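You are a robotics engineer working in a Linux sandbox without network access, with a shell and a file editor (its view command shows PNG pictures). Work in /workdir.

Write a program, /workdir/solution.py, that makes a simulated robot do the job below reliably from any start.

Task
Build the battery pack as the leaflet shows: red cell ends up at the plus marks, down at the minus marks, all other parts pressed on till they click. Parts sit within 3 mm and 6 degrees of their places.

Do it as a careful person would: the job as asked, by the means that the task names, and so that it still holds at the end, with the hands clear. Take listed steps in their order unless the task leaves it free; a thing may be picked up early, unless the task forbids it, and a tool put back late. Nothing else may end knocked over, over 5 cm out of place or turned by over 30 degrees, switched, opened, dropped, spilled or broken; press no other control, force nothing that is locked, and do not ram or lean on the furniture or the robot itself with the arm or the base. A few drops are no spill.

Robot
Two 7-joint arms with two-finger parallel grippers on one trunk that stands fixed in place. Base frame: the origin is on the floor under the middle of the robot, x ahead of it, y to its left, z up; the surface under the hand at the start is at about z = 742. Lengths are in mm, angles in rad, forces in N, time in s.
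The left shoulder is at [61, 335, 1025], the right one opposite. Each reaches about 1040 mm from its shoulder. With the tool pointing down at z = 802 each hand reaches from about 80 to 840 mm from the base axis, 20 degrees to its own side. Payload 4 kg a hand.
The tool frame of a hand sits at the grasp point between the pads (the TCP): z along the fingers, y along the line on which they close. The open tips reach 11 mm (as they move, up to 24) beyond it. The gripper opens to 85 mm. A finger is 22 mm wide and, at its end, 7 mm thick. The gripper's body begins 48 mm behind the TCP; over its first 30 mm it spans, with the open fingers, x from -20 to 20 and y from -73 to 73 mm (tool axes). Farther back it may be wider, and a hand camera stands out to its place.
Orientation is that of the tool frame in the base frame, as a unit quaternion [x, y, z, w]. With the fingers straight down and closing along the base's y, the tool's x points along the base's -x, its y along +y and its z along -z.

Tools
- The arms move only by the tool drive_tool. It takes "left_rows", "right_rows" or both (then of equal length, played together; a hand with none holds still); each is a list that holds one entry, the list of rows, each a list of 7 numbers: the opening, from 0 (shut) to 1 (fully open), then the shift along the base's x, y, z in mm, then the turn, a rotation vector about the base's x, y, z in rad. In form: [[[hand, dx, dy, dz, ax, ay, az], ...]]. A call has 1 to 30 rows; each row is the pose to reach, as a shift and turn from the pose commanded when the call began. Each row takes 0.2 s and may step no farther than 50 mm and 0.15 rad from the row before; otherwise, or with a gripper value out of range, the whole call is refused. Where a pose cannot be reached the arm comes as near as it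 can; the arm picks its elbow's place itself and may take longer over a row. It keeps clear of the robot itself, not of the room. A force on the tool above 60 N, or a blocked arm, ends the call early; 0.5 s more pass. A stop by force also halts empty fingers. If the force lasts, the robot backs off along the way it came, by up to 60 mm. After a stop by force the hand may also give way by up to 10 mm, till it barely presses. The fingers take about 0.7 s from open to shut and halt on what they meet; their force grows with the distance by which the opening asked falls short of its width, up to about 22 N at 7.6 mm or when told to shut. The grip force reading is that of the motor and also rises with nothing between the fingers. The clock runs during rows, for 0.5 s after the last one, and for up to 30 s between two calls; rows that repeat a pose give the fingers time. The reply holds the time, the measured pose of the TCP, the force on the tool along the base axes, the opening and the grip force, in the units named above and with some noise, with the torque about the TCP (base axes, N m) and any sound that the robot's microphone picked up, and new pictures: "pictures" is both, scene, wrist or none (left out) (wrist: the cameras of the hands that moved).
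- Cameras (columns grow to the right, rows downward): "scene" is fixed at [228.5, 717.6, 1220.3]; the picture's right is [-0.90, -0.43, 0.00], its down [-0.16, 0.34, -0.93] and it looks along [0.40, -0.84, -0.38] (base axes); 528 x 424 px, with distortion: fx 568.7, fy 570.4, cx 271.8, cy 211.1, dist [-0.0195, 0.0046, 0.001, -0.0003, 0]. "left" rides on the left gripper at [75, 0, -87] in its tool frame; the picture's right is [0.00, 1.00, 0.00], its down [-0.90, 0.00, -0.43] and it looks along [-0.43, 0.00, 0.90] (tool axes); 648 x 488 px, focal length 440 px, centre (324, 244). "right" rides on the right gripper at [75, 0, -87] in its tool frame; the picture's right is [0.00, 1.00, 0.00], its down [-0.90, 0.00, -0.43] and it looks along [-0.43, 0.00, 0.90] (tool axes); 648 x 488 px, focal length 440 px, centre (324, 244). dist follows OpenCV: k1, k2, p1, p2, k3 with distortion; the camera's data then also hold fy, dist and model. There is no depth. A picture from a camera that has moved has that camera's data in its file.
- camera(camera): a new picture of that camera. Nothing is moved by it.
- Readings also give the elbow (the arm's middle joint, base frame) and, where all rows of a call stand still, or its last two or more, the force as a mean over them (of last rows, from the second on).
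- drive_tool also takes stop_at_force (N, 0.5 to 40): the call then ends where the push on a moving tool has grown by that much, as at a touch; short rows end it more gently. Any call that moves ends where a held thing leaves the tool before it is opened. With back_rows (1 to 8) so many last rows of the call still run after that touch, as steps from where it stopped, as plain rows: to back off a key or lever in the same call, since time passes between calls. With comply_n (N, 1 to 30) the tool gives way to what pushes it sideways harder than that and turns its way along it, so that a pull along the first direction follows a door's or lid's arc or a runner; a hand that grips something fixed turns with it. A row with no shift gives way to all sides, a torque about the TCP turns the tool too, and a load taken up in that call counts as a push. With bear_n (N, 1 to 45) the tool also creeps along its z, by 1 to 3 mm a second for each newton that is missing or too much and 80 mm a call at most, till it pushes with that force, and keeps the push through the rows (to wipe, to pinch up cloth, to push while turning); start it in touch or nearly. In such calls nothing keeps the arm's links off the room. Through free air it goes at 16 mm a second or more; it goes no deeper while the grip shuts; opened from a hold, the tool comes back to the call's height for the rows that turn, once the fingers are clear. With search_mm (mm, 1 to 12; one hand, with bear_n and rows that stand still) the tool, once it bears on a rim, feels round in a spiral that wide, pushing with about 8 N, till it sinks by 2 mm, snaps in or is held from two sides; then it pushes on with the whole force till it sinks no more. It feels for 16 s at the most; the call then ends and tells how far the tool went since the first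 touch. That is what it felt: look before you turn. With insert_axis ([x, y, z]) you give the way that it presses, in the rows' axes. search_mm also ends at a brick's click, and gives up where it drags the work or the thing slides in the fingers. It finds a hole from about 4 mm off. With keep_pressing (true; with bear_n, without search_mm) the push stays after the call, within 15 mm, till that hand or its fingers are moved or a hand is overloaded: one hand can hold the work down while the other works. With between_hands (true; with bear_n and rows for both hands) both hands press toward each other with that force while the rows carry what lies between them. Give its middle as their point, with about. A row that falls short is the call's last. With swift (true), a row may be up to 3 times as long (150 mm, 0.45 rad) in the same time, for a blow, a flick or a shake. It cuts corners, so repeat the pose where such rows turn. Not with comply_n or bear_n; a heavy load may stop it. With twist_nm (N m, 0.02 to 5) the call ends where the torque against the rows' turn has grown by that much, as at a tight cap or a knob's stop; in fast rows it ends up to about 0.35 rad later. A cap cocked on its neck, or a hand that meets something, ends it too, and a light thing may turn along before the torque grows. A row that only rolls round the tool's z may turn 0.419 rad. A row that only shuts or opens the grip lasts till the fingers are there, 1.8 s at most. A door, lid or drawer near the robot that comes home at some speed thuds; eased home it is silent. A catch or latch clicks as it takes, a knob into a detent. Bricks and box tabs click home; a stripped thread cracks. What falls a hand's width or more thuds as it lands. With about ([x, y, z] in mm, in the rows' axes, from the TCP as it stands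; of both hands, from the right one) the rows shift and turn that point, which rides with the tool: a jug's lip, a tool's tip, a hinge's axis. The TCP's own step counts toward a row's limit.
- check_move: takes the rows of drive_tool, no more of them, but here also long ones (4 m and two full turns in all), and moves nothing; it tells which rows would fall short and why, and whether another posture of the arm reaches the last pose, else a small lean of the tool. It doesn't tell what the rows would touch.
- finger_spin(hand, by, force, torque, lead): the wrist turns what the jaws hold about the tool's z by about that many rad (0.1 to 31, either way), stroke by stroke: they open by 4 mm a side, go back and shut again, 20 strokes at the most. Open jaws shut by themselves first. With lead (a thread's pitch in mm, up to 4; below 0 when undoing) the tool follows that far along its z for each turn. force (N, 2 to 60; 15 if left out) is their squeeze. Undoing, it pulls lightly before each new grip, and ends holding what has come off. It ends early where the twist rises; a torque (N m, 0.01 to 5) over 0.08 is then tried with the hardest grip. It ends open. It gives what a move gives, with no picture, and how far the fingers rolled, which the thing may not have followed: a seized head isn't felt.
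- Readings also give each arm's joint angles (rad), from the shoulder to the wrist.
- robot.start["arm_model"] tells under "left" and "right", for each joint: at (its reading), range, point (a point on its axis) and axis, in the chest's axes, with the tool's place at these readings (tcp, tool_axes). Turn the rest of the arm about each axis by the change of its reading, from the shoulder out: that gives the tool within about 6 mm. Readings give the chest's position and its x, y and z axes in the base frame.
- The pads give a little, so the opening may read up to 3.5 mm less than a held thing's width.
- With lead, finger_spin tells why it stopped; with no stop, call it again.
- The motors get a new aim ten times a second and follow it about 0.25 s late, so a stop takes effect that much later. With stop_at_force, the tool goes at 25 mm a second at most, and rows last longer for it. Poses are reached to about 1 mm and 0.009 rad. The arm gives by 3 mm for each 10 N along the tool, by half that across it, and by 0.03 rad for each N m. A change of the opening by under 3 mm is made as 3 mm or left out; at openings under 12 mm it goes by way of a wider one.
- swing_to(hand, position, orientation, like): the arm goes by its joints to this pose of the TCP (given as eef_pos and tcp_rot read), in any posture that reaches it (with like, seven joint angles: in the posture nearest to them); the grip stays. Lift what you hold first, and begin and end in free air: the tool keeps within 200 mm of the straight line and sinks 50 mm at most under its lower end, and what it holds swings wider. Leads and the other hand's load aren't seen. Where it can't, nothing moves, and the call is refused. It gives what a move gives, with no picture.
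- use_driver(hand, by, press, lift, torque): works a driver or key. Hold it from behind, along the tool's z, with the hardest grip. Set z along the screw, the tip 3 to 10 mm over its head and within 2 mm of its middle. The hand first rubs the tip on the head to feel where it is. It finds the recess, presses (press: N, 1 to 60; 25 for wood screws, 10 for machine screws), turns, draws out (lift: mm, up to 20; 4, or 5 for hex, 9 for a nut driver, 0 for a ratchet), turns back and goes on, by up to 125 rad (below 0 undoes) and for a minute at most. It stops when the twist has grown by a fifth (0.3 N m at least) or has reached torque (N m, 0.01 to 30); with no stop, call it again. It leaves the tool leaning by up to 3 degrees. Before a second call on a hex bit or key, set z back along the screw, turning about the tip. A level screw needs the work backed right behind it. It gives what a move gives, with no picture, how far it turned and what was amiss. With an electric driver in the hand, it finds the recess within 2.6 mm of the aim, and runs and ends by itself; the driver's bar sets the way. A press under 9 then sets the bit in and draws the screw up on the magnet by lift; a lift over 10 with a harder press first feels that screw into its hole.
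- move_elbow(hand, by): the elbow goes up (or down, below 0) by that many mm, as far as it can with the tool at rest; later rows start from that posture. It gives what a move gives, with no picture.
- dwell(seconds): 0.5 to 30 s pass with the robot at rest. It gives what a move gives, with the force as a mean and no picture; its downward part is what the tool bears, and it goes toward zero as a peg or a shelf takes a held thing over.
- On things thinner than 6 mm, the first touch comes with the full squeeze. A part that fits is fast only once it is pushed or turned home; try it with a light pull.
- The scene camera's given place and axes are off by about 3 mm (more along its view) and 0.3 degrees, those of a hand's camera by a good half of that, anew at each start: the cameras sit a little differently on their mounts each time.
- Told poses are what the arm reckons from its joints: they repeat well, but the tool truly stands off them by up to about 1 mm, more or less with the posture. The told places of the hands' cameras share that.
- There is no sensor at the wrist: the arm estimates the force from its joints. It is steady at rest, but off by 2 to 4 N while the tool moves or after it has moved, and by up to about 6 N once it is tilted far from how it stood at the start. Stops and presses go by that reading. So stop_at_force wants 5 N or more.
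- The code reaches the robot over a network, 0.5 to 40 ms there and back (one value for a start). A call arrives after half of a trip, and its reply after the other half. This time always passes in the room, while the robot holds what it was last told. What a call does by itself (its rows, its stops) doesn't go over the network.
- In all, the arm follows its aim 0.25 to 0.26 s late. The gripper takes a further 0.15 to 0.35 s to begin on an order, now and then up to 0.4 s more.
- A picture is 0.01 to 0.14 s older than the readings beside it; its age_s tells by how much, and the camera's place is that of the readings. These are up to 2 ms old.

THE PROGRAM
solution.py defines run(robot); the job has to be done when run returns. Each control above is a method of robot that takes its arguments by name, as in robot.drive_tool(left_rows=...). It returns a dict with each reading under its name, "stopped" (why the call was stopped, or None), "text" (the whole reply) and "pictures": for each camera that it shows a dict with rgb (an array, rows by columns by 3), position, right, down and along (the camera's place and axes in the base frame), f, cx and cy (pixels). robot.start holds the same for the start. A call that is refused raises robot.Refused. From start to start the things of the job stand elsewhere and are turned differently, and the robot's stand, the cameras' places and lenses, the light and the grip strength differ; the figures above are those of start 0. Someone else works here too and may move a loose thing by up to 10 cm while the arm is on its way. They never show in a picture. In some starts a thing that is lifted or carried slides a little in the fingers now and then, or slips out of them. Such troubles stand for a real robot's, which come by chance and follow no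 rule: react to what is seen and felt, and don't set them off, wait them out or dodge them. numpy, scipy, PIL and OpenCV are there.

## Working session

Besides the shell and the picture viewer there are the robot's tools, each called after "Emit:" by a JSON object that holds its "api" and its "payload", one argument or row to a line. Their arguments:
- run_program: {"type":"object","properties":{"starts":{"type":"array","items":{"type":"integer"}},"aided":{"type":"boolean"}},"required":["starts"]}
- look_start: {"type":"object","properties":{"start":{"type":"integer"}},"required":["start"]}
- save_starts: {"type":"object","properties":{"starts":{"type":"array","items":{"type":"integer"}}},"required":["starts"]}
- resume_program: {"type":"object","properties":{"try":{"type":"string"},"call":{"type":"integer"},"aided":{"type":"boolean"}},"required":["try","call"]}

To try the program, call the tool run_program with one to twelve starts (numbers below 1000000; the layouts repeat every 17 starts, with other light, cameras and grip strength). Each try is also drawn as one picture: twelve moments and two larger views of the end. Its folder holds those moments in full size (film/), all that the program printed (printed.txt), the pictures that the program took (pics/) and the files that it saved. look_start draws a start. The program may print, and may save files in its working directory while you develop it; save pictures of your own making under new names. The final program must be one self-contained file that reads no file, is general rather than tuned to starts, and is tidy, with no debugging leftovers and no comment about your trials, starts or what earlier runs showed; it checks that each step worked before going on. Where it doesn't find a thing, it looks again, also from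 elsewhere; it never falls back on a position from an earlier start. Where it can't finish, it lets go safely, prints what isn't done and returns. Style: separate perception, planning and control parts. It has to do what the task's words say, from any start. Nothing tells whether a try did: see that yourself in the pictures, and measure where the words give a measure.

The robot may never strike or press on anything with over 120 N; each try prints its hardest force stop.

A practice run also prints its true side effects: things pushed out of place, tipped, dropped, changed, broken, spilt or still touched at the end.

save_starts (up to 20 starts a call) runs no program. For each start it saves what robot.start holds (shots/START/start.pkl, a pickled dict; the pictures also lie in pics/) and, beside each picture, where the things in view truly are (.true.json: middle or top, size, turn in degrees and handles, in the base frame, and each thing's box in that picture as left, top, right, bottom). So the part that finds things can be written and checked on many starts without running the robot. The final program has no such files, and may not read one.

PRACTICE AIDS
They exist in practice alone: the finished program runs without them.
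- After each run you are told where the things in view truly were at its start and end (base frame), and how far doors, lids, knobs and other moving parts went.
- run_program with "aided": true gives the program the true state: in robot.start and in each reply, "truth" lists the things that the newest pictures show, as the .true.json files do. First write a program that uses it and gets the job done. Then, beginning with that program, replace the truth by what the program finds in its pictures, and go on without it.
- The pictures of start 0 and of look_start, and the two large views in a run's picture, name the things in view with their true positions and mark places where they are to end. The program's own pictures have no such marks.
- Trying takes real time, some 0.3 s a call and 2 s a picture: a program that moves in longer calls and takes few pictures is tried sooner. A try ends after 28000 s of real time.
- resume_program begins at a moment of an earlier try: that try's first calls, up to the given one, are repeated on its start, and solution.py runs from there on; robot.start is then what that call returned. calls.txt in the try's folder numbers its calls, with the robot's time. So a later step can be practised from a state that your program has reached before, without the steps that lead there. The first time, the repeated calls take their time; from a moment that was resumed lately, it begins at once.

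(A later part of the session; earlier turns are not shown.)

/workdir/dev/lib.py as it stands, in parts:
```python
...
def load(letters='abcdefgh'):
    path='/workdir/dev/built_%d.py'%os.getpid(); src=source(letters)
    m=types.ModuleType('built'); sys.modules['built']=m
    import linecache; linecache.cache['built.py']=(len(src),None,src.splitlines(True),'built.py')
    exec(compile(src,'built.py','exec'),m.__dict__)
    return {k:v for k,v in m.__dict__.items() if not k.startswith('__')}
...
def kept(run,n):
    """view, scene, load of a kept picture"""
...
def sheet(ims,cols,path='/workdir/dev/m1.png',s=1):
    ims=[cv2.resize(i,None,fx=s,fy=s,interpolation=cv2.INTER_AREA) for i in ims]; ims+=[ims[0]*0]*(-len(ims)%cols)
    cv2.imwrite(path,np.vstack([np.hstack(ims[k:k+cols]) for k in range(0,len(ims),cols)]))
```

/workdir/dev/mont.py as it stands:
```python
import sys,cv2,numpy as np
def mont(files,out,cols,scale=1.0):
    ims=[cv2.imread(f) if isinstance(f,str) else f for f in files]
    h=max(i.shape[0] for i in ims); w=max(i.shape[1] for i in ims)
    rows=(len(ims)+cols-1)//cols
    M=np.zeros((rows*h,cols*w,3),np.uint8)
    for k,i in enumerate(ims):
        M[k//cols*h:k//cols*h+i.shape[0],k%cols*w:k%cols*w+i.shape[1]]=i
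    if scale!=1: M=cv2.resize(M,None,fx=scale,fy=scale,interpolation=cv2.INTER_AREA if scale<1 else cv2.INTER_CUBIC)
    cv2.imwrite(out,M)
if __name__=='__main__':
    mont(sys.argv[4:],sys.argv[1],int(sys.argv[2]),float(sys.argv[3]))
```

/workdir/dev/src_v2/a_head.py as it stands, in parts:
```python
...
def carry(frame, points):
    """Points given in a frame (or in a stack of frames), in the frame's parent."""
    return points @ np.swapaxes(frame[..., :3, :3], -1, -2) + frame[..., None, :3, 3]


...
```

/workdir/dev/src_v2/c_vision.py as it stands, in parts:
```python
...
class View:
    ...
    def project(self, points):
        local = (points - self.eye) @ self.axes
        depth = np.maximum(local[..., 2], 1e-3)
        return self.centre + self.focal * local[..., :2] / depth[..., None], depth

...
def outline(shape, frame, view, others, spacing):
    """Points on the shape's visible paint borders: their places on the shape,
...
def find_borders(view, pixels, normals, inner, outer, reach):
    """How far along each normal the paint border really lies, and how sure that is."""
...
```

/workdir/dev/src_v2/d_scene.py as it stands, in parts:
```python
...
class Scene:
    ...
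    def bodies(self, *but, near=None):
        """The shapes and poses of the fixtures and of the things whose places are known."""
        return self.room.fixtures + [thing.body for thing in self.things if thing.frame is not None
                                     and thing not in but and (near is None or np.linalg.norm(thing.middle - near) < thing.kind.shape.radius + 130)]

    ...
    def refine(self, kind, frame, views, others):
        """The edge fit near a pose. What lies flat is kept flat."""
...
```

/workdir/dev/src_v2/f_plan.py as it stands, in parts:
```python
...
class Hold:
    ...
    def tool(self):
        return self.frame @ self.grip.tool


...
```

```bash
cd /workdir && cat src/g_rig.py src/h_build.py
```

```text
# ======================================================================================
# Control: the robot's basic moves
# ======================================================================================

class Rig:
    """The robot, moved by absolute poses."""

    def __init__(self, robot):
        self.robot, self.reading = robot, dict(robot.start)
        self.aim = {hand: self.tool(hand) for hand in HANDS}
        self.opening = {hand: 1.0 for hand in HANDS}
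        self.clicks = 0

    def tool(self, hand):
        return pose(self.reading[hand + "_eef_pos"],
                    Rotation.from_quat(self.reading[hand + "_tcp_rot"]).as_matrix())

    def joints(self, hand):
        return np.array(self.reading[hand + "_joint angles"])

    def width(self, hand):
        return self.reading[hand + "_width"]

    def force(self, hand):
        return np.array(self.reading[hand + "_contact_force"])

    def call(self, control, **arguments):
        """Returns why the call was stopped, or None."""
        try:
            reply = control(**arguments)
        except self.robot.Refused as refusal:
            raise Trouble(f"the robot refused a move: {refusal}") from None
        self.reading.update(reply)
        self.clicks += bool(re.search("heard.*(snap|click)", reply["text"]))
        LOG('   ', control.__name__, reply['time_s'], reply['stopped'] or '', [l for l in reply['text'].split('\n') if ':' not in l or not l.startswith(('left', 'right', 'chest', 'time', 'stopped'))])
        return reply["stopped"]

    def drive(self, hand, *goals, width=None, step=45.0, **options):
        """Goes through some poses by straight lines. Returns why it stopped, or None."""
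        if width is not None:
            self.opening[hand] = 0.0 if width <= 0 else min((width + 1.2) / 88, 1.0)
        start, rows = self.aim[hand], [np.zeros(6)]
        for goal in goals or [start]:
            way = np.r_[(goal - start)[:3, 3], rotation_between(start, goal)]
            count = max(np.linalg.norm((way - rows[-1])[:3]) / step, np.linalg.norm((way - rows[-1])[3:]) / 0.1, 1)
            rows.extend(np.linspace(rows[-1], way, math.ceil(count) + 1)[1:])
        stopped = self.call(self.robot.drive_tool, **options,
                            **{hand + "_rows": [[[self.opening[hand], *row.tolist()] for row in rows[1:]]]})
        if not stopped:
            self.aim[hand] = goal
        elif "on the row's line" in stopped:
            along = unit((rows[-1] - rows[-2])[:3])
            self.aim[hand] = shift(*along * (along @ (self.tool(hand) - goal)[:3, 3])) @ goal
        else:
            self.aim[hand] = self.tool(hand)
        return stopped

    def swing(self, hand, goal, joints):
        """Goes by the joints to a pose. Returns why it stopped, or None."""
        stopped = self.call(self.robot.swing_to, hand=hand, position=goal[:3, 3].tolist(), like=joints.tolist(),
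                            orientation=Rotation.from_matrix(goal[:3, :3]).as_quat().tolist())
        self.aim[hand] = self.tool(hand) if stopped else goal
        return stopped

    def shot(self, hand):
        reply = self.robot.camera(camera=hand)
        picture = reply["pictures"][hand]
        self.last_shot, self.last_hand, self.truth = (picture, self.tool(hand), self.width(hand)), hand, reply.get('truth')  # DEV
        return Shot(picture, self.tool(hand), self.width(hand))


# ======================================================================================
# Control: the job
# ======================================================================================

PARK = {"left": tool_down((290, 330, 1100), 70), "right": tool_down((290, -330, 1100), -70)}
HUB = {"left": tool_down((420, 170, 1050), 70), "right": tool_down((420, -170, 1050), -70)}
SURVEY = [("left", tool_down((480, 170, 1080), 40)), ("left", tool_down((630, 70, 1070), 35)),
          ("left", tool_down((400, -20, 1080), 90)), ("right", tool_down((400, -80, 1080), -90)),
          ("right", tool_down((500, -250, 1080), -80)), ("right", tool_down((670, -290, 1070), -40)),
          ("right", tool_down((610, -70, 1070), -25))]
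WIDE_OPEN = 86.0
TOUCH = 8.0         # the force that ends a move where nothing should be in the way
DOWN = 4.5          # a part that is felt to stand higher than this over its place is not home
ATTEMPTS = 14       # carries and fresh starts for one seat


@dataclass
class Load:
    """A part in a hand."""
    thing: Thing
    hand: str
    grip: Grip
    frame: np.ndarray       # in the tool's frame, as last seen
    taken: np.ndarray       # the same, as it was taken or has slid since


class Builder:
    """Looks, plans and moves, one part after the other."""

    def __init__(self, robot):
        self.rig = Rig(robot)
        self.arms = {hand: Arm(robot.start, hand) for hand in HANDS}
        self.cameras = {hand: HandCamera() for hand in HANDS}
        self.scene = self.planner = self.load = None
        self.away = set(HANDS)      # the hands that are not parked
        self.tours = 0

    # ---- moving ------------------------------------------------------------------

    def posture(self, hand, tool):
        return self.arms[hand].solve(tool[None])[0][0]

    def move(self, hand, *goals, **options):
        """A straight move that should meet nothing."""
        self.check(self.rig.drive(hand, *goals, **options))

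    def check(self, stopped=None):
        load = self.load
        if load and (self.rig.width(load.hand) < 4 or "left the tool" in (stopped or "")):
            self.load = None
            load.thing.lose(self.rig.tool(load.hand) @ load.frame)
            raise Trouble(f"the {load.thing.kind.name} slipped out of the hand")
        if stopped:
            raise Trouble(stopped)

    def swing(self, hand, tool):
        """Goes to a pose in free air on a way that keeps clear of everything known."""
        arm, way = self.arms[hand], [self.posture(hand, tool)]
        if self.scene:
            load = [carry(self.load.frame, studs(self.load.thing.kind.shape.solids, 9.0))
                    for _ in range(bool(self.load and self.load.hand == hand))]
            router = Router(arm, self.scene, round(self.rig.width(hand)), load)
            way = router.route(self.rig.joints(hand), way[0], self.posture(hand, HUB[hand]))
        for joints in way[:-1]:
            self.hop(hand, joints)
        self.hop(hand, way[-1], tool)

    def hop(self, hand, joints, tool=None, splits=3):
        """One swing to a posture; two shorter ones where the robot refuses it."""
        try:
            stopped = self.rig.swing(hand, self.arms[hand].forward(joints[None])[0][0] if tool is None else tool, joints)
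        except Trouble:
            LOG('REFUSED', self.rig.joints(hand), joints.round(2))
            if not splits:
                raise
            self.hop(hand, (self.rig.joints(hand) + joints) / 2, None, splits - 1)
            return self.hop(hand, joints, tool, splits - 1)
        self.check(stopped)

    def park(self, hand):
        if hand in self.away:
            self.swing(hand, PARK[hand])
            self.away.discard(hand)

    def travel(self, hand, tool):
        """Brings a hand to a pose over the table, with the other one out of its way."""
        self.park(HANDS[hand == HANDS[0]])
        self.away.add(hand)
        self.swing(hand, tool)

    @contextmanager
    def visit(self, hand, hover, dodge=0.0):
        """Brings a hand over a place for some work down there, and up again however that ends."""
        self.travel(hand, hover)
        try:
            yield
        finally:
            back = self.rig.aim[hand] @ shift(z=-dodge)
            top = shift(z=max((hover - back)[2, 3], 0)) @ back
            stopped = self.rig.drive(hand, back, top, step=20)
            if stopped:
                self.rig.drive(hand, top, step=20)
            self.check(stopped)

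    # ---- looking -----------------------------------------------------------------

    def look(self, hand):
        view = self.cameras[hand].view(self.rig.shot(hand))
        KEEP(self, view)
        return view

    def look_from(self, hand, tool):
        self.travel(hand, tool)
        if self.rig.width(hand) < WIDE_OPEN - 5:
            self.move(hand, width=WIDE_OPEN)
        return self.look(hand)

    def survey(self):
        """The first look at the table."""
        start = self.rig.robot.start
        shots = [(hand, Shot(start["pictures"][hand], self.rig.tool(hand), self.rig.width(hand))) for hand in HANDS]
        for hand, tool in SURVEY:
            self.travel(hand, tool)
            shots.append((hand, self.rig.shot(hand)))
        for hand in HANDS:
            self.cameras[hand].calibrate([shot for owner, shot in shots if owner == hand])
        views = [self.cameras[hand].view(shot) for hand, shot in shots]
        self.scene = Scene(views)
        self.scene.search(views, self.scene.things)
        self.planner = Planner(self.arms, self.scene, self.rig.joints)
        if any(thing.frame is None for thing in self.scene.things):
            self.tour()

    def tour(self):
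        """Looks over the whole table again, each time from other places."""
        self.tours += 1
        lower, roll = shift(z=-25 * (self.tours % 3)), turn("z", 12 * (self.tours % 4) - 18)
        self.scene.review([self.look_from(hand, lower @ tool @ roll) for hand, tool in SURVEY])

    def look_round(self, thing):
        """Looks for a lost thing near where it was, from more and more sides, and then everywhere."""
        point, thing.last_seen, views = thing.last_seen, None, []
        for hand, tool in self.planner.viewpoints(point):
            views.append(self.look_from(hand, tool))
            if len(views) > 1:
                self.scene.review(views, np.r_[point[:2], TABLE_Z])
            if thing.frame is not None:
                return
        self.tour()

    def find(self, seat):
        """Makes sure of the places of the base and of a part for a seat."""
        for thing in self.scene.things:
            if thing.frame is None and thing.last_seen is not None:
                self.look_round(thing)
        for name in ("base", seat.kind.name):
            if not self.scene.known(name):
                self.tour()
        for name in ("base", seat.kind.name):
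            if not self.scene.known(name):
                raise Trouble(f"the {name} is not to be found")

    def watch_load(self, *anchors):
        """Sees anew, in one picture, how the load sits in the hand and where some things are."""
        load = self.load
        view = self.look(load.hand)
        load.frame = self.scene.in_hand(load.thing.kind, load.taken, view, load.grip.firm)
        if spread(load.thing.kind.shape, load.frame, load.taken) > 4.5:
            load.taken = load.frame
        for thing in anchors:
            if not self.scene.track(thing, [view], [(load.thing.kind.shape, view.tool @ load.frame)]):
                raise Trouble(f"the {thing.kind.name} is not where it was")

    # ---- handling ----------------------------------------------------------------

    def take(self, thing, hold):
        hand = hold.hand
        with self.visit(hand, shift(z=LIFT) @ hold.tool):
            self.move(hand, width=hold.opening)
            thing.frame, view = hold.frame, self.look(hand)
            if not self.scene.track(thing, [view]) or spread(thing.kind.shape, thing.frame, hold.frame) > 6:
                raise Trouble(f"the {thing.kind.name} is not where it was")
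            tool = thing.frame @ hold.grip.tool
            thing.lose(thing.frame)
            if not self.rig.drive(hand, shift(z=LIFT - 25) @ tool, tool, stop_at_force=TOUCH):
                self.rig.drive(hand, width=0)
            LOG('grip', self.rig.width(hand), 'servo', (self.rig.tool(hand) - tool)[:3, 3].round(1), self.rig.force(hand))
            if abs(self.rig.width(hand) - hold.grip.width) > 4:
                self.rig.drive(hand, width=hold.opening)
                self.planner.setbacks.append(hold)
                raise Trouble(f"the fingers missed the {thing.kind.name}")
            error = (inverse(self.rig.tool(hand)) @ tool)[:3, 3] * (1, 0, 1)
            frame = shift(*error) @ inverse(hold.grip.tool)
            self.load = Load(thing, hand, hold.grip, frame, frame)

    def tool_for(self, frame, height=0.0):
        """The tool pose that has the load at a height over a pose."""
        return shift(z=height) @ frame @ inverse(self.load.frame)

    def offset(self, frame):
        """How far the load is from a pose."""
        return (self.rig.tool(self.load.hand) @ self.load.frame - frame)[:3, 3]

    def lower(self, frame, height, force, step):
        """Lowers the load to a height over a pose, or till it bears with a force. Returns whether it bore."""
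        stopped = self.rig.drive(self.load.hand, self.tool_for(frame, height), step=step, stop_at_force=force)
        self.check()
        return bool(stopped)

    def release(self, opening):
        load, self.load = self.load, None
        load.thing.frame = self.rig.tool(load.hand) @ load.frame
        self.rig.drive(load.hand, width=opening)

    def set_down(self, hold):
        thing = self.load.thing
        with self.visit(hold.hand, self.tool_for(hold.frame, LIFT)):
            self.watch_load()
            self.move(hold.hand, self.tool_for(hold.frame, LIFT - 20))
            if not self.lower(hold.frame, 8, TOUCH, 45):
                self.lower(hold.frame, -12, 5, 1.0)
            LOG('set down', self.offset(hold.frame).round(1), self.rig.force(hold.hand))
            if self.offset(hold.frame)[2] > 15:
                self.planner.setbacks.append(hold)
                raise Trouble(f"something lies where the {thing.kind.name} was to go")
            self.release(hold.opening)
        self.scene.settle(thing)

    def line_up(self, goal, height):
        """Holds the load over a pose. Returns the pose to aim at, which makes up for the arm's lag."""
        hand = self.load.hand
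        for _ in range(3):
            lag = ((self.rig.aim[hand] - self.rig.tool(hand)) @ self.load.frame)[:2, 3]
            aim = shift(*np.clip(lag, -1, 1)) @ goal
            self.move(hand, self.tool_for(aim, height), step=12)
            LOG('lag', lag.round(1), 'now', self.offset(goal).round(1))
            if np.linalg.norm(self.offset(goal)[:2]) < 1.0:
                break
        return aim

    def push_home(self, hand, depth, force):
        """Pushes down with up to a force, and eases off again. As the arm gives outward, the push leans inward."""
        rig, start, travel = self.rig, self.rig.aim[hand], depth + 0.6 * force
        way = 0.2 * unit((self.arms[hand].shoulder - start[:3, 3]) * (1, 1, 0)) - UP
        if not rig.drive(hand, shift(*travel * way) @ start, step=max(1.3, travel / 27), stop_at_force=force):
            LOG('no stop', rig.force(hand), (rig.tool(hand) - rig.aim[hand])[:3, 3].round(1))
            rig.drive(hand, shift(*(start - rig.tool(hand))[2, 3] * way) @ start)

    def try_in(self, seat, goal):
        """Lowers the load into its seat and, once it has caught there, pushes it on. Returns whether it is down."""
        clicks = self.rig.clicks
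        bore = self.lower(self.line_up(goal, seat.entry + 4), -14, 14, 1.3)
        caught = bore and self.offset(goal)[2] < seat.catch
        LOG('ended', self.offset(goal).round(1), self.rig.force(self.load.hand), 'clicks', self.rig.clicks)
        if caught and seat.button and self.rig.clicks == clicks:
            self.push_home(self.load.hand, max(self.offset(goal)[2], 0), 30)
            caught = self.offset(goal)[2] < DOWN
            LOG('pushed', self.offset(goal).round(1), self.rig.force(self.load.hand), 'clicks', self.rig.clicks)
        return caught or self.rig.clicks > clicks

    def insert(self, seat, hold):
        """Puts the load into its seat. It is aimed from pictures, and felt for along the line they show worst."""
        hand, base, shape = hold.hand, self.scene.base, seat.kind.shape
        place, hover = inverse(base.frame) @ hold.frame, seat.entry + 8
        dodge, across = shift(*-seat.dodge * hold.tool[:3, 2] * (1, 1, 0)), hold.frame[:3, 1]
        peek = shift(*seat.peek * across * np.sign(across @ (self.arms[hand].shoulder - hold.frame[:3, 3])))
        with self.visit(hand, peek @ dodge @ self.tool_for(hold.frame, LIFT), seat.dodge):
            self.watch_load(base)
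            if spread(shape, self.load.frame, inverse(hold.grip.tool)) > 8 + 0.1 * shape.radius:
                raise Trouble(f"the {seat.kind.name} has slid too far in the fingers")
            high, low = (peek @ self.tool_for(base.frame @ place, height) for height in (LIFT - 3, hover))
            self.move(hand, dodge @ high, dodge @ low, low, stop_at_force=TOUCH)
            for aside in (0, 2, -2, 4, -4):
                self.watch_load(base)
                goal = shift(*aside * np.cross(hold.tool[:3, 1], UP)) @ base.frame @ place
                if seat.peek:
                    self.move(hand, self.tool_for(goal, hover), step=12)
                if self.try_in(seat, goal):
                    return self.release(hold.opening)
                self.move(hand, self.tool_for(goal, hover), peek @ self.tool_for(goal, hover), step=12)
            self.planner.setbacks.append(hold)
            raise Trouble(f"{seat.label} would not go in")

    def press(self, thing, seat):
        """Presses on a part with the shut fingertips, harder than any catch needs. Returns whether it is down."""
        base, clicks = self.scene.base, self.rig.clicks
        hold = self.planner.pressing(thing, base.frame @ seat.frame @ shift(*seat.button), self.away)
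        hand, place = hold.hand, inverse(base.frame) @ hold.tool
        self.move(hand, width=0)
        with self.visit(hand, shift(z=LIFT) @ hold.tool):
            if not self.scene.track(base, [self.look(hand)]):
                raise Trouble("the base is not where it was")
            tool = base.frame @ place
            self.move(hand, shift(z=LIFT - 25) @ tool, shift(z=seat.entry + 5) @ tool, stop_at_force=TOUCH)
            self.rig.drive(hand, shift(z=-12) @ tool, step=1.3, stop_at_force=TOUCH)
            self.push_home(hand, seat.catch, 36)
            height = (self.rig.tool(hand) - tool)[2, 3] + PRESS_GAP
            LOG('pressed', (self.rig.tool(hand) - tool)[:3, 3].round(1) + (0, 0, 2.5), self.rig.force(hand), 'clicks', self.rig.clicks)
        self.move(hand, width=WIDE_OPEN)
        return self.rig.clicks > clicks or abs(height) < DOWN

    # ---- the steps of the leaflet ------------------------------------------------

    def attempt(self, seat):
        """One go at a seat. Returns the part once it is home, and None after a carry that ends on the table."""
        scene, clicks = self.scene, self.rig.clicks
        if self.load:
            self.set_down(self.planner.aside(self.load))
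        self.find(seat)
        thing = scene.occupant(seat)
        if thing and (not seat.button or self.press(thing, seat)):
            return thing
        thing, move = self.planner.choose(seat)
        LOG('PLAN', seat.label, thing.middle.round(), move.take.hand, 'seats' if move.seats else 'table', round(move.cost, 1))
        if move.cost > HOPELESS:
            thing.lose(thing.frame)
            raise Trouble("no hand can bring it to its place")
        self.take(thing, move.take)
        if not move.seats:
            return self.set_down(move.leave)
        self.insert(seat, move.leave)
        down = not seat.button or self.rig.clicks > clicks or self.press(thing, seat)
        seen = scene.confirm(thing, seat, [self.look(*self.away)])
        if (down and seen) or (seat.button and self.rig.clicks > clicks):
            return thing
        thing.lose(thing.frame)
        raise Trouble("it does not go home")

    def fill(self, seat):
        """Works at one seat till its part is home, and starts afresh after whatever goes wrong."""
        self.planner.setbacks.clear()
        trouble = None
        for _ in range(ATTEMPTS):
            try:
                if thing := self.attempt(seat):
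                    return self.scene.join(thing, seat)
            except Trouble as cause:
                LOG('TROUBLE', cause)
                trouble = cause
        raise Trouble(f"{seat.label} could not be fitted: {trouble}")

    def build(self):
        self.survey()
        for seat in SEATS:
            if seat not in self.scene.seated:
                self.fill(seat)

    def finish(self):
        """Lets go of what is still held, and clears the hands away."""
        with suppress(Trouble):
            if self.load:
                self.set_down(self.planner.aside(self.load))
        with suppress(Trouble):
            if self.load:
                hand = self.load.hand
                with self.visit(hand, self.rig.aim[hand]):
                    self.rig.drive(hand, shift(z=TABLE_Z - self.rig.aim[hand][2, 3]) @ self.rig.aim[hand], stop_at_force=5)
                    self.release(self.load.grip.width + 14)
        for hand in HANDS:
            with suppress(Trouble):
                self.park(hand)


def run(robot):
    builder = Builder(robot)
    try:
        builder.build()
        print("The battery pack is built.")
    except Trouble as trouble:
        seated = builder.scene.seated if builder.scene else ()
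        print(f"Stopped: {trouble}. Not fitted: {', '.join(seat.label for seat in SEATS if seat not in seated)}.")
    finally:
        builder.finish()
```

```bash
cd /workdir && ls runs/030_start4 | head -20; cat dev/log.sh; dev/log.sh 030_start4 | head -90 | cut -c1-220
```

```text
calls.txt
film
film.png
log.txt
pics
printed.txt
solution.py
view001.pkl
view002.pkl
view003.pkl
view004.pkl
view005.pkl
view006.pkl
view007.pkl
view008.pkl
view009.pkl
view010.pkl
view011.pkl
view012.pkl
view013.pkl
#!/bin/bash
# compact log of a run
grep -v '^    call [0-9.]*  \[\]$' $(ls -d /workdir/runs/$1*)/log.txt | sed 's/; the commanded pose.*got//; s/the force on the tool changed by as much as was asked/FORCE/; s/  */ /g; s/\[ /[/g; s/ \]/]/g' | awk '/^VIEW/{printf "V%s ",$2; next}{print}'
dig rack 1 [641. 146. 742.] 0.58
dig cell 25 [700. 118. 781.] 0.98
dig cell 25 [660. 120. 781.] 0.96
dig cell 25 [620. 122. 781.] 0.97
dig cell 25 [602. 170. 781.] 0.86
dig cell 25 [642. 169. 781.] 0.88
dig cell 25 [443. 8. 775.] 0.66
found base [615. -112. 784.] up [0. 0. 1.]
found holder [732. -58. 751.] up [-0. 0. 1.]
found rack [642. 146. 752.] up [-0. -0. 1.]
found stand [725. -277. 750.] up [-0. 0. 1.]
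found cell [727. 256. 775.] up [0. 0. 1.]
found cell [700. 118. 781.] up [0. 0. 1.]
found cell [659. 120. 781.] up [0. -0. -1.]
found cell [620. 122. 781.] up [0. -0. 1.]
found cell [602. 170. 781.] up [0. 0. -1.]
found cell [642. 168. 781.] up [0. -0. -1.]
found cell [443. 8. 775.] up [-0. -0. 1.]
found link [642. -342. 753.] up [0. -0. 1.]
found link [373. -231. 751.] up [-0. 0. 1.]
found link [430. -161. 751.] up [0. -0. 1.]
found module [562. -376. 752.] up [-0. 0. 1.]
found fuse [461. -289. 745.] up [0. 1. 0.03]
found cap [542. -198. 757.] up [0. -0. 1.]
PLAN a cell with its red end up [443. 8. 775.] left seats 1.5
V1 track cell [-0.5 -0.3 -0.] [-0. 0. -1.1] found 0.67 len 338
grip 21.3 servo [-0.3 0.2 -0.2] [0.3 1. 1.4]
 call 75.1 stopped in row 6 (left hand): the held thing left the tool; the commanded pose is now the measured one []
TROUBLE the cell slipped out of the hand
V2 V3 track base [0.9 -0.3 -0.5] [0.1 0.1 0.] found 0.72 len 2990
track link [0.4 0.4 -0.] [0. 0. -0.2] found 0.93 len 640
dig cell 25 [443. 6. 775.] 0.66
found cell [443. 6. 775.] up [-0. 0. 1.]
PLAN a cell with its red end up [443. 6. 775.] right seats 1.4
V4 track cell [0.4 -0.2 0.] [0. -0. -0.5] found 0.66 len 340
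grip 21.3 servo [0.3 -0. -0.2] [0.6 -1.5 2.1]
 call 100.3 stopped (right hand): the held thing left the tool; the commanded pose is now the measured one ['heard: thud']
TROUBLE the cell slipped out of the hand
V5 V6 track base [-0.8 0.9 0.4] [0. -0. 0.] found 0.79 len 6005
track holder [2.3 -0.6 0.] [-0. 0.1 0.4] found 0.80 len 2745
track rack [-0.2 0.8 0.3] [0.2 -0.3 -0.] found 0.74 len 486
track cell [0.1 -0.1 -0.] [0. 0. 2.3] found 0.90 len 186
track cell [0.4 -0.1 -0.] [-0. 0. -0.8] found 0.80 len 142
track cell [-0. 0. -0.] [-0. -0. -0.] found 0.00 len 0
found cell [707. -72. 753.] up [-0. 1. -0.]
PLAN a cell with its red end up [620. 122. 781.] left seats 1.6
V7 track cell [0.2 -1.3 -0.] [0. 0. 0.6] found 0.87 len 260
grip 21.3 servo [-0.5 -0.1 -0.] [-0.1 0.6 1.2]
 call 125.0 stopped (left hand): the held thing left the tool; the commanded pose is now the measured one ['heard: thud']
TROUBLE the cell slipped out of the hand
V8 V9 track base [-0.4 -0.7 -0.2] [0.1 -0. 0.1] found 0.79 len 4315
track holder [-0.9 0.2 -0.1] [-0. 0. -0.] found 0.76 len 2618
track rack [-0.3 -1.8 -0.1] [-0. 0. 0.] found 0.74 len 1643
track cell [0.2 -0.2 -0.] [0. 0. 1.8] found 0.86 len 370
track cell [-0. -0.1 0.] [0. -0. 1.6] found 0.91 len 460
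track cell [0.2 0.3 0.] [0. 0. -0.] found 0.93 len 553
track cell [0.4 -0. -0.] [0. -0. 0.4] found 0.93 len 540
track cell [0.7 -0.5 0.] [0. -0. 0.1] found 0.77 len 620
found cell [683. 39. 756.] up [-0.01 1. -0.06]
PLAN a cell with its red end up [683. 39. 756.] left table 28.5
V10 track cell [-0.3 -0.7 0.5] [-0.4 -0.3 0.2] found 0.85 len 424
grip 20.7 servo [-0.3 -0. 0.] [1.3 0. 2.5]
V11 in hand cell [0.2 0.5 1.1] [0. 1.4 0.1] found 0.60 len 684
 call 165.5 stopped in row 13 (left hand): FORCE []
set down [-0.1 -0. -0.2] [-0.7 -0.3 0.2]
PLAN a cell with its red end up [727. 256. 775.] left seats 1.6
V12 track cell [-1.9 -1. -0.] [0. 0. -0.6] found 0.82 len 284
grip 21.3 servo [-0.4 -0.1 0.4] [0.4 0.4 1.7]
V13 in hand cell [0.8 -0.1 -1.2] [0.1 0.5 0.] found 0.88 len 617
track base [-0.5 0.5 0.1] [-0.1 0. -0.1] found 0.89 len 2120
V14 in hand cell [1. 0. -0.9] [0.1 0.6 -0.] found 0.78 len 549
track base [0.1 -0.2 0.2] [0.1 0. 0.1] found 0.86 len 2680
lag [0. -0.4] now [0.2 -1.1 19.9]
lag [-0.1 0.6] now [0. -0.1 19.9]
 call 194.4 stopped in row 27 (left hand): FORCE []
ended [0.5 0.2 -1.4] [0.3 2.3 1.] clicks 0
V15 track base [0.1 0.9 -0.2] [0.1 -0. -0.] found 0.92 len 2440
confirm cell [0.2 0.2 0.] [-0.8 0.2 -0.] found 0.99 len 212
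PLAN a cell with its red end up [700. 118. 781.] left seats 1.8
V16 track cell [-1.2 -1.7 0.] [-0. -0. -0.3] found 0.91 len 230
grip 20.7 servo [0.3 0.5 0.4] [-0.7 2.2 0.1]
V17 in hand cell [-0.2 0.2 2.1] [0. 0.3 0.] found 0.90 len 485
track base [-0.2 -0.4 -0.1] [-0.3 0.1 0.1] found 0.90 len 2385
V18 in hand cell [-0.3 0.3 2.] [-0. 0.2 -0.] found 0.88 len 472
track base [-0. -0.5 0.3] [-0. 0.1 -0.] found 0.88 len 2795
lag [-0.1 -0.] now [0.3 0.2 19.8]
 call 220.1 stopped in row 24 (left hand): FORCE []
ended [0.1 -0.8 0.6] [-1.3 1.9 2.8] clicks 0
V19 track base [-0.1 0.2 -0.1] [0.2 -0. 0.] found 0.90 len 3085
confirm cell [-0.2 -0.1 -0.] [-0.4 -0.3 -0.2] found 0.98 len 230
```

```bash
cd /workdir && cat dev/lib.py dev/v.py dev/z.py dev/resume.py; ls runs/030_start4/film | wc -l; ls runs/*.png | tail -5
```

```text
import sys,os,pickle,json,time,types
sys.path.insert(0,'/workdir/dev')
import numpy as np, cv2
from mont import mont
np.set_printoptions(suppress=True,linewidth=170,precision=2)
def source(letters='abcdefgh'):
    return ''.join(open('/workdir/src/'+f).read() for f in sorted(os.listdir('/workdir/src')) if f[0] in letters and f.endswith('.py'))
def load(letters='abcdefgh'):
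    path='/workdir/dev/built_%d.py'%os.getpid(); src=source(letters)
    m=types.ModuleType('built'); sys.modules['built']=m
    import linecache; linecache.cache['built.py']=(len(src),None,src.splitlines(True),'built.py')
    exec(compile(src,'built.py','exec'),m.__dict__)
    return {k:v for k,v in m.__dict__.items() if not k.startswith('__')}
G=load(); globals().update(G)
LOG=sys.modules['built'].LOG=print
def survey(s):
    D=pickle.load(open(f'/workdir/data/sv{s}.pkl','rb')); cams={h:HandCamera() for h in HANDS}
    for h in HANDS: cams[h].calibrate([Shot(d['pic'],d['tool'],d['width']) for d in D if d['hand']==h])
    views=[cams[d['hand']].view(Shot(d['pic'],d['tool'],d['width'])) for d in D]
    th={}
    for d in D:
        for t in d['truth'] or []: th[(t['name'],tuple(t['centre']))]=t
    return views,list(th.values()),cams
def draw(v,items,s=1,box=None,col=(255,0,255)):
    x0,y0,x1,y1=box or (0,0,648,488)
    im=cv2.resize((v.rgb[y0:y1,x0:x1,::-1]*255).clip(0,255).astype(np.uint8),None,fx=s,fy=s,interpolation=cv2.INTER_CUBIC)
    for sh,T in items:
        e=(v.eye-T[:3,3])@T[:3,:3]; front=sh.normals@e>sh.offsets
        E=sh.edges[(front[sh.edges[:,2]]|front[sh.edges[:,3]])&~(front[sh.edges[:,2]]&front[sh.edges[:,3]]&((sh.normals[sh.edges[:,2]]*sh.normals[sh.edges[:,3]]).sum(1)>0.8))]
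        P=np.vstack([np.linspace(sh.corners[a],sh.corners[b],int(np.clip(np.linalg.norm(sh.corners[a]-sh.corners[b])*s/2.5,2,400))) for a,b in E[:,:2]])
        d=np.linalg.norm(P-e,axis=1); dep,_=sh.cast(e,(P-e)/d[:,None]); P=P[dep>d-0.5]
        px,z=v.project(carry(T,P)); px=((px[z>10]+0.5-[x0,y0])*s-0.5).round().astype(int)
        px=px[(px>=0).all(1)&(px<im.shape[1::-1]).all(1)]; im[px[:,1],px[:,0]]=col
    return im
def around(v,P,w,h):
    u,r=v.project(np.array(P,float))[0]; x0=int(np.clip(u-w/2,0,648-w)); y0=int(np.clip(r-h/2,0,488-h)); return x0,y0,x0+w,y0+h
import glob
def kept(run,n):
    """view, scene, load of a kept picture"""
    D=pickle.load(open(glob.glob(f'/workdir/runs/{run}*')[0]+f'/view{n:03d}.pkl','rb'))
    v=View(Shot(*D['shot']),D['mount'][D['hand']],D['gains'])
    room=object.__new__(Room); room.find_leaflet=lambda views:D['room'][2]; room.place(*D['room'][:2],None)
    sc=object.__new__(Scene); sc.room=room; sc.things=[Thing(KINDS[n],f) for n,f in D['things']]; sc.base=sc.things[0]; sc.seated=set()
    solids=list(BASE.solids)
    for seat,(n,place) in zip(SEATS,D['seated']):
        sc.seated.add(seat); solids+=[x.placed(place) for x in KINDS[n].shape.solids]
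    sc.base.kind=replace(sc.base.kind,shape=Shape(solids,BASE.spacing)); sc.start=D.get('start')
    return v,sc,D['load'] and (KINDS[D['load'][0]],D['load'][1])
def sheet(ims,cols,path='/workdir/dev/m1.png',s=1):
    ims=[cv2.resize(i,None,fx=s,fy=s,interpolation=cv2.INTER_AREA) for i in ims]; ims+=[ims[0]*0]*(-len(ims)%cols)
    cv2.imwrite(path,np.vstack([np.hstack(ims[k:k+cols]) for k in range(0,len(ims),cols)]))
"""python dev/v.py RUN n n n [-r raw] [-s scale]: kept pictures with what was believed before them"""
from lib import *
a=sys.argv[1:]; raw='-r' in a; s=float(a[a.index('-s')+1]) if '-s' in a else 1
ns=[int(x) for x in a[1:(a.index('-s') if '-s' in a else None)] if x.isdigit()]; ims=[]
for n in ns:
    v,sc,ld=kept(a[0],n); items=[] if raw else [t.body for t in sc.things if t.frame is not None]+([(ld[0].shape,v.tool@ld[1])] if ld else [])
    im=draw(v,items); cv2.putText(im,str(n),(5,20),0,.7,(0,255,255),2); ims.append(im)
sheet(ims,min(len(ims),2 if s>.8 else 3),s=s)
"""python dev/z.py RUN scale w h n n : zoom on the load (raw | overlay)"""
from lib import *
a=sys.argv[1:]; s=float(a[1]); w,h=int(a[2]),int(a[3]); ims=[]
for n in map(int,a[4:]):
    v,sc,ld=kept(a[0],n); items=[t.body for t in sc.things if t.frame is not None]+([(ld[0].shape,v.tool@ld[1])] if ld else [])
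    box=around(v,v.tool[:3,3]+v.tool[:3,2]*15,w,h)
    ims+=[draw(v,[],s,box),draw(v,items,s,box)]
sheet(ims,2)
"""python dev/resume.py RUN VIEW : writes solution.py that goes on from that picture of that run; prints the call number"""
import sys,glob,pickle,base64,re,subprocess
sys.path.insert(0,'/workdir/dev')
run=glob.glob(f'/workdir/runs/{sys.argv[1]}*')[0]; n=int(sys.argv[2]); start=int(run.split('start')[-1])
D=pickle.load(open(f'{run}/view{n:03d}.pkl','rb')); del D['shot']
st=D.get('start') or pickle.load(open(f'/workdir/shots/{start}/start.pkl','rb'))
D['start']={k:st[k] for k in ('arm_model','chest position','chest axes')}
t=None
for l in open((glob.glob(run+'/log.txt')+[run+'/printed.txt'])[0]):
    m=re.match(r'\s+call ([0-9.]+)',l)
    if m: t=float(m.group(1))
    if l.strip()==f'VIEW {n}': break
calls=[l.split() for l in open(run+'/calls.txt') if l[0].isdigit()]
k=[int(c[0]) for c in calls if abs(float(c[1])-t)<0.11 and c[3]!='camera'][-1]
subprocess.run('/workdir/dev/make.sh')
open('/workdir/solution.py','a').write('''

def resumed(self):
    import pickle, base64
    D = pickle.loads(base64.b64decode(%r))
    for h in HANDS:
        self.cameras[h].mount = D['mount'][h]
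    self.cameras[D['hand']].gains = D['gains']
    room = object.__new__(Room); room.find_leaflet = lambda views: D['room'][2]
    room.place(*D['room'][:2], None)
    sc = self.scene = object.__new__(Scene); sc.room = room
    sc.things = [Thing(KINDS[n], f) for n, f in D['things']]; sc.base = sc.things[0]; sc.seated = set()
    solids = list(BASE.solids)
    for seat, (n, place) in zip(SEATS, D['seated']):
        sc.seated.add(seat); solids += [x.placed(place) for x in KINDS[n].shape.solids]
    sc.base.kind = replace(sc.base.kind, shape=Shape(solids, BASE.spacing))
    self.planner = Planner(self.arms, sc, self.rig.joints); self.away = {D['hand']}
    self.rig.opening = {h: min((self.rig.width(h) + 1.2) / 88, 1.0) for h in HANDS}
    assert not D['load']
Builder.survey = resumed
_run = run
def run(robot):
    import pickle, base64
    robot.start.update(pickle.loads(base64.b64decode(%r)))
    _run(robot)
''' % (base64.b64encode(pickle.dumps(D)), base64.b64encode(pickle.dumps(D['start']))))
print('try',run.split('/')[-1],'call',k)
12ls: cannot access 'runs/*.png': No such file or directory
```

```bash
cd /workdir && python dev/v.py 030_start4 4 5 6 52 -r; cat runs/030_start4/calls.txt | sed -n 20,45p | cut -c1-200
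```

```text
20 67.8 s camera
21 72.1 s drive_tool
22 73.4 s drive_tool
23 75.1 s drive_tool
24 75.8 s drive_tool
25 76.9 s swing_to
26 78.4 s drive_tool
27 78.4 s camera
28 81.0 s swing_to
29 83.9 s swing_to
30 83.9 s camera
31 87.9 s swing_to
32 89.5 s drive_tool
33 89.5 s camera
34 93.7 s drive_tool
35 95.0 s drive_tool
36 96.7 s drive_tool
37 100.3 s swing_to
38 101.5 s swing_to
39 103.0 s drive_tool
40 103.0 s camera
41 106.5 s swing_to
42 110.1 s swing_to
43 110.1 s camera
44 113.2 s swing_to
45 114.7 s drive_tool
```

View /workdir/dev/m1.png

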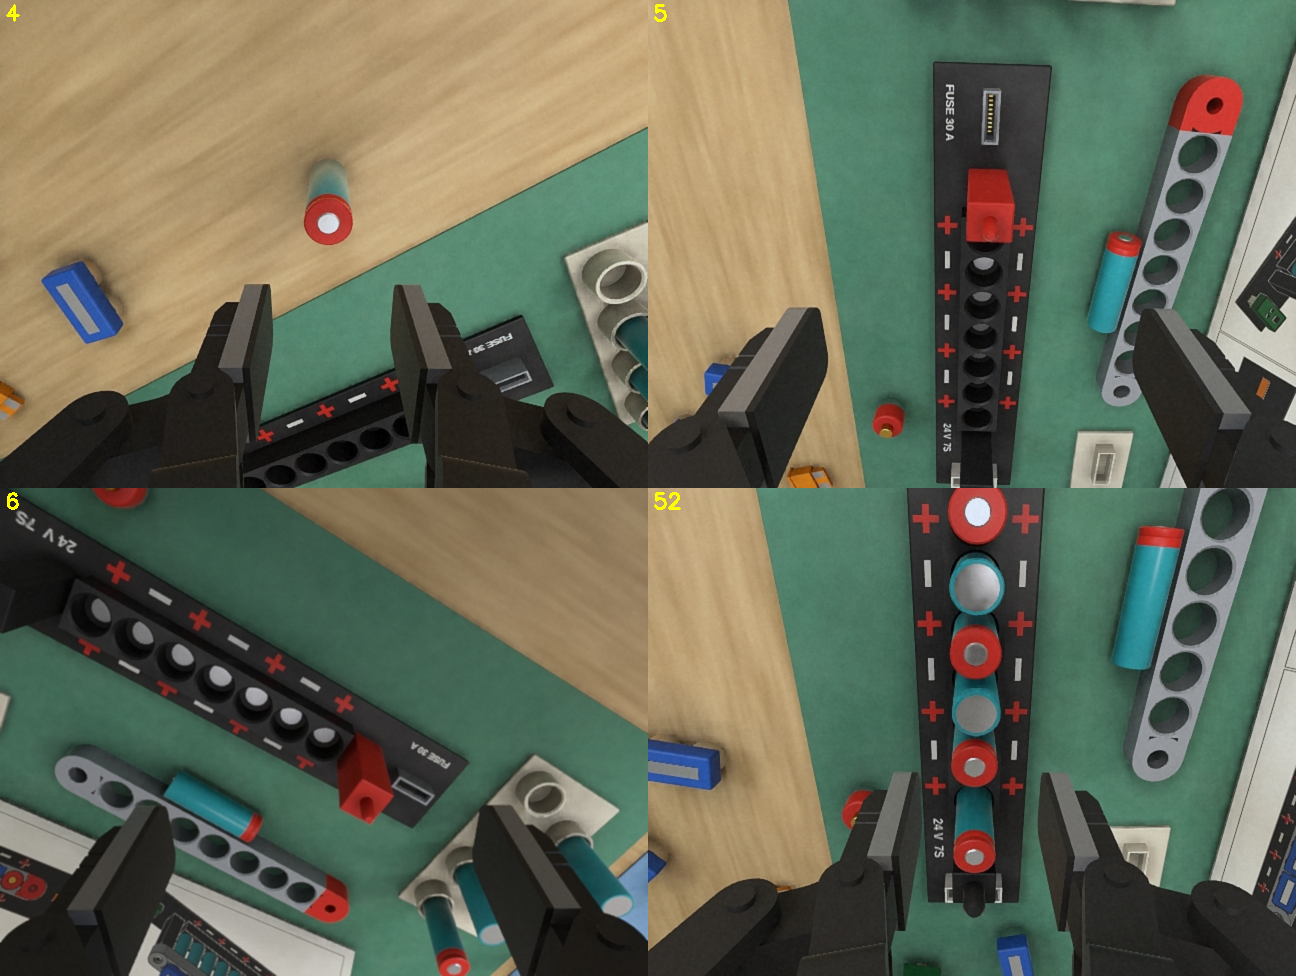

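```bash
cd /workdir && dev/log.sh 030_start7 | sed -n '/PLAN the module/,$p' | cut -c1-200; python dev/v.py 030_start7 58 59 61 62 63 66 -s 0.66
```

```text
PLAN the module [490. -157. 752.] right seats 0.8
V52 track module [0.5 -0.7 -0.1] [-0. 0. -0.4] found 0.81 len 570
grip 50.0 servo [-0.1 0. 0.1] [-0.4 0.2 1.1]
V53 in hand module [-0.8 0.7 0.1] [0.1 -1.9 -0.1] found 0.66 len 831
track base [-0.3 0.4 -0.3] [-0.3 -0.1 -0.1] found 0.79 len 1455
V54 in hand module [-0.9 0.6 0.1] [0.1 -2.5 -0.] found 0.52 len 835
track base [0. -0.3 0.2] [-0.2 -0. 0.] found 0.83 len 890
lag [0.1 -0.3] now [0.1 0.1 10.7]
 call 478.4 stopped in row 13 (right hand): FORCE []
ended [0.7 0.7 4.8] [1.5 -1.8 1.9] clicks 5
 call 482.5 ['heard: snap']
no stop [-1.7 -1. 29.] [4.7 0.5 16.7]
pushed [0.4 0.5 -1.2] [3.9 -0.3 2.5] clicks 6
V55 track base [-0.4 0.2 -0.1] [0.3 0. 0.1] found 0.88 len 1660
confirm module [0.9 0.3 -0.2] [-3.7 -1.8 -0.5] found 0.78 len 563
PLAN the fuse [813. -470. 747.] right table 34.6
V56 track fuse [-3.7 0. -0.] [0. 0. -0.2] found 0.79 len 308
grip 28.8 servo [-0.2 -0.1 -0.2] [0.4 -1.3 1.5]
V57 in hand fuse [1.1 0.5 0.2] [0. -7.2 -0.] found 0.85 len 526
 call 512.8 stopped in row 10 (right hand): FORCE []
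set down [0.5 0.2 1.9] [1.1 -3. 3.]
PLAN the fuse [381. 60. 745.] left seats 17.6
V58 track fuse [0. 0.9 -0.] [-0. 0. -0.1] found 0.94 len 336
grip 30.8 servo [-0.3 -0. 0.2] [-0.1 2. -0.5]
V59 in hand fuse [-0.9 -0.1 -0.6] [0. 1.2 -0.] found 0.78 len 587
track base [5.3 -1.2 0.2] [0.4 0.2 0.3] found 0.49 len 2615
V60 in hand fuse [0.2 -0.4 -2.2] [0.1 4.2 -0.1] found 0.71 len 595
track base [-3.4 -0.2 -0.1] [0.1 -0.3 -1.7] found 0.38 len 2090
lag [0. -0.7] now [0.5 -0.7 13.5]
 call 557.9 stopped in row 10 (left hand): FORCE []
ended [0.4 -0.5 11.5] [0.6 -1.7 -3.5] clicks 6
V61 in hand fuse [0.2 0.1 -2.1] [0. 4.5 -0.] found 0.71 len 605
track base [-1. 0.4 0.1] [-0. 0.1 -0.6] found 0.34 len 1950
TROUBLE the base is not where it was
V62 in hand fuse [5. -0. -0.7] [-0. 5.1 0.] found 0.82 len 599
 call 572.5 stopped in row 1 (left hand): FORCE []
set down [0.6 -0.3 72.1] [3.2 1.3 -1.4]
TROUBLE something lies where the fuse was to go
V63 in hand fuse [3.7 0.2 -4.2] [-0.1 7.4 0.] found 0.52 len 637
 call 580.5 stopped in row 2 (left hand): FORCE []
set down [0.3 0.2 20.8] [3.5 -0.1 -2.4]
TROUBLE something lies where the fuse was to go
V64 in hand fuse [-1.6 -0. -4.5] [-0. 21.1 -0.] found 0.61 len 597
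 call 592.2 stopped in row 14 (left hand): FORCE []
set down [0.2 0.1 -2.1] [0.8 1.6 -0.4]
V65 V66 track stand [-0.9 -2.4 0.1] [-0. -0.1 0.] found 0.78 len 532
track fuse [-1.4 -3.8 0.] [0. 0. 0.1] found 0.87 len 278
found base [594. -204. 794.] up [-0.01 0. 1.]
PLAN the fuse [487. -68. 747.] left seats 17.6
V67 track fuse [-0.5 0.3 0.] [-0. -0. 0.3] found 0.94 len 334
grip 30.8 servo [-0.2 0. 0.5] [2.2 0. -1.]
V68 in hand fuse [-1.3 -0. 1.1] [-0. 2.6 0.1] found 0.84 len 589
track base [3.4 -1. -0.4] [0.1 0.3 0.3] found 0.48 len 2630
V69 in hand fuse [-0.7 -0.1 -0.] [-0. 1.8 0.] found 0.70 len 594
track base [2.2 -0.6 -0.] [0.2 -0.3 0.9] found 0.53 len 1870
lag [-0.2 -0.1] now [-0.9 -0.3 12.7]
 call 643.0 stopped in row 9 (left hand): FORCE []
ended [0. 0. 11.] [2.2 -0.1 -2.1] clicks 6
V70 in hand fuse [-0.8 0.2 -0.1] [-0. 1.8 0.] found 0.69 len 592
track base [-0.5 0.1 0.1] [0.1 0. -0.] found 0.52 len 1905
lag [0.3 0.2] now [-0.2 0.2 12.9]
 call 648.7 stopped in row 11 (left hand): FORCE []
ended [0. -0.2 10.8] [0.9 -0.3 -0.7] clicks 6
V71 in hand fuse [-0.8 0.3 -0.3] [-0. 1.8 0.1] found 0.68 len 592
track base [-3.5 0.9 -0.2] [-0. -0.1 -1.5] found 0.38 len 2130
lag [0. 0.5] now [0.8 0.5 12.3]
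 call 654.9 stopped in row 13 (left hand): FORCE []
ended [-0.1 -0.3 4.7] [1.2 -0.7 -2.3] clicks 6
 call 659.1 ['heard: snap']
no stop [-3. 1.5 22.1] [3. -2.8 17.]
pushed [0.3 -0.1 0.1] [3.3 -2.9 0.] clicks 7
V72 track base [2.2 -0.3 0.3] [-0.2 0.3 0.7] found 0.49 len 2610
confirm fuse [-0.5 -1.2 -0.] [0.1 0.8 0.4] found 0.99 len 274
```

View /workdir/dev/m1.png

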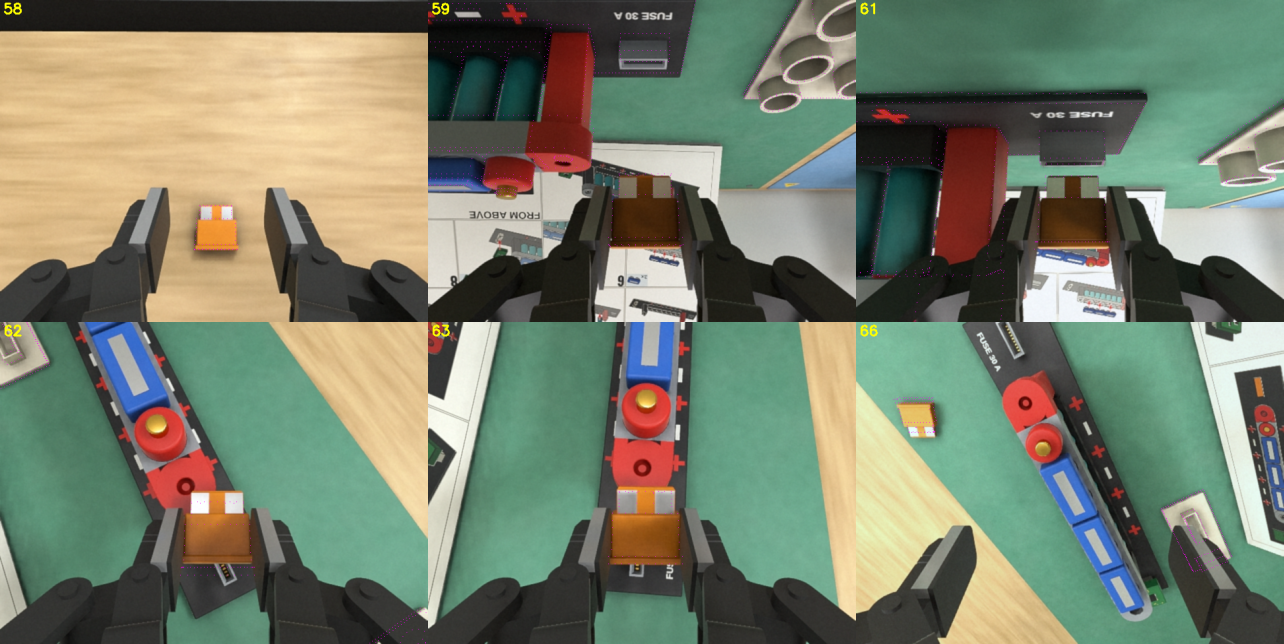

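```bash
cd /workdir && cat > dev/tb.py <<'E'
"""python dev/tb.py RUN n..: track the base in kept views, with overlay"""
from lib import *
a=sys.argv[1:]; ims=[]
for n in map(int,a[1:]):
    v,sc,ld=kept(a[0],n)
    D=pickle.load(open(glob.glob(f'/workdir/runs/{a[0]}*')[0]+f'/view{n:03d}.pkl','rb'))
    tr=[t for t in D['truth'] or [] if 'base' in t['name']]
    print(n,[(t['centre'],t.get('yaw',t.get('turn'))) for t in tr], list(tr[0].keys()) if tr else '')
    front=[(ld[0].shape,v.tool@ld[1])] if ld else []
    b=sc.base; f0=b.frame
    fit=sc.refine(b.kind,f0,[v],sc.bodies(b,near=b.middle)+front)
    print('  prior',f0[:3,3],np.degrees(np.arctan2(f0[1,0],f0[0,0])),'fit',fit.frame[:3,3],np.degrees(np.arctan2(fit.frame[1,0],fit.frame[0,0])),fit.found,fit.length)
    im=cv2.resize((np.clip(v.rgb,0,1)**0.6*255).astype(np.uint8)[...,::-1],None,fx=1.5,fy=1.5)
    P,N,I,O=outline(b.kind.shape,fit.frame,v,sc.bodies(b,near=b.middle)+front+[(v.hand,v.tool)],5.)
    px=v.project(carry(fit.frame,P))[0]; off,sure=find_borders(v,px,N,I,O,4)
    for p,o,s_,nn in zip(px,off,sure,N):
        c=(0,255,0) if s_>.5 and abs(o)<1.3 else (0,255,255) if s_>.5 else (0,0,255)
        cv2.circle(im,tuple(((p+.5)*1.5).astype(int)),1,c,-1)
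    ims.append(im)
sheet(ims,min(2,len(ims)))
E
python dev/tb.py 030_start7 59 61 69 71
```

```text
59 [([585.0, -189.0, 783.0], -91.0)] ['name', 'centre', 'size', 'yaw', 'tilt', 'foot_top_z']
  prior [ 583.28 -187.05  742.29] -90.33124562616393 fit [ 584.1  -187.41  742.17] -91.47088977747315 0.24935190531138254 2620.0
61 [([585.0, -189.0, 783.0], -91.0)] ['name', 'centre', 'size', 'yaw', 'tilt', 'foot_top_z']
  prior [ 585.2  -188.48  742.36] -91.64458588788717 fit [ 584.24 -188.09  742.42] -92.26401832942223 0.33691247809196506 1950.0
69 [([594.0, -204.0, 783.0], -94.0)] ['name', 'centre', 'size', 'yaw', 'tilt', 'foot_top_z']
  prior [ 597.42 -203.52  742.59] -93.6887317178062 fit [ 599.64 -204.09  742.58] -92.74416563728761 0.527933204732148 1870.0
71 [([594.0, -204.0, 783.0], -94.0)] ['name', 'centre', 'size', 'yaw', 'tilt', 'foot_top_z']
  prior [ 599.09 -204.    742.63] -92.77168373975024 fit [ 595.56 -203.12  742.46] -94.22301387243355 0.38375604949722464 2130.0
```

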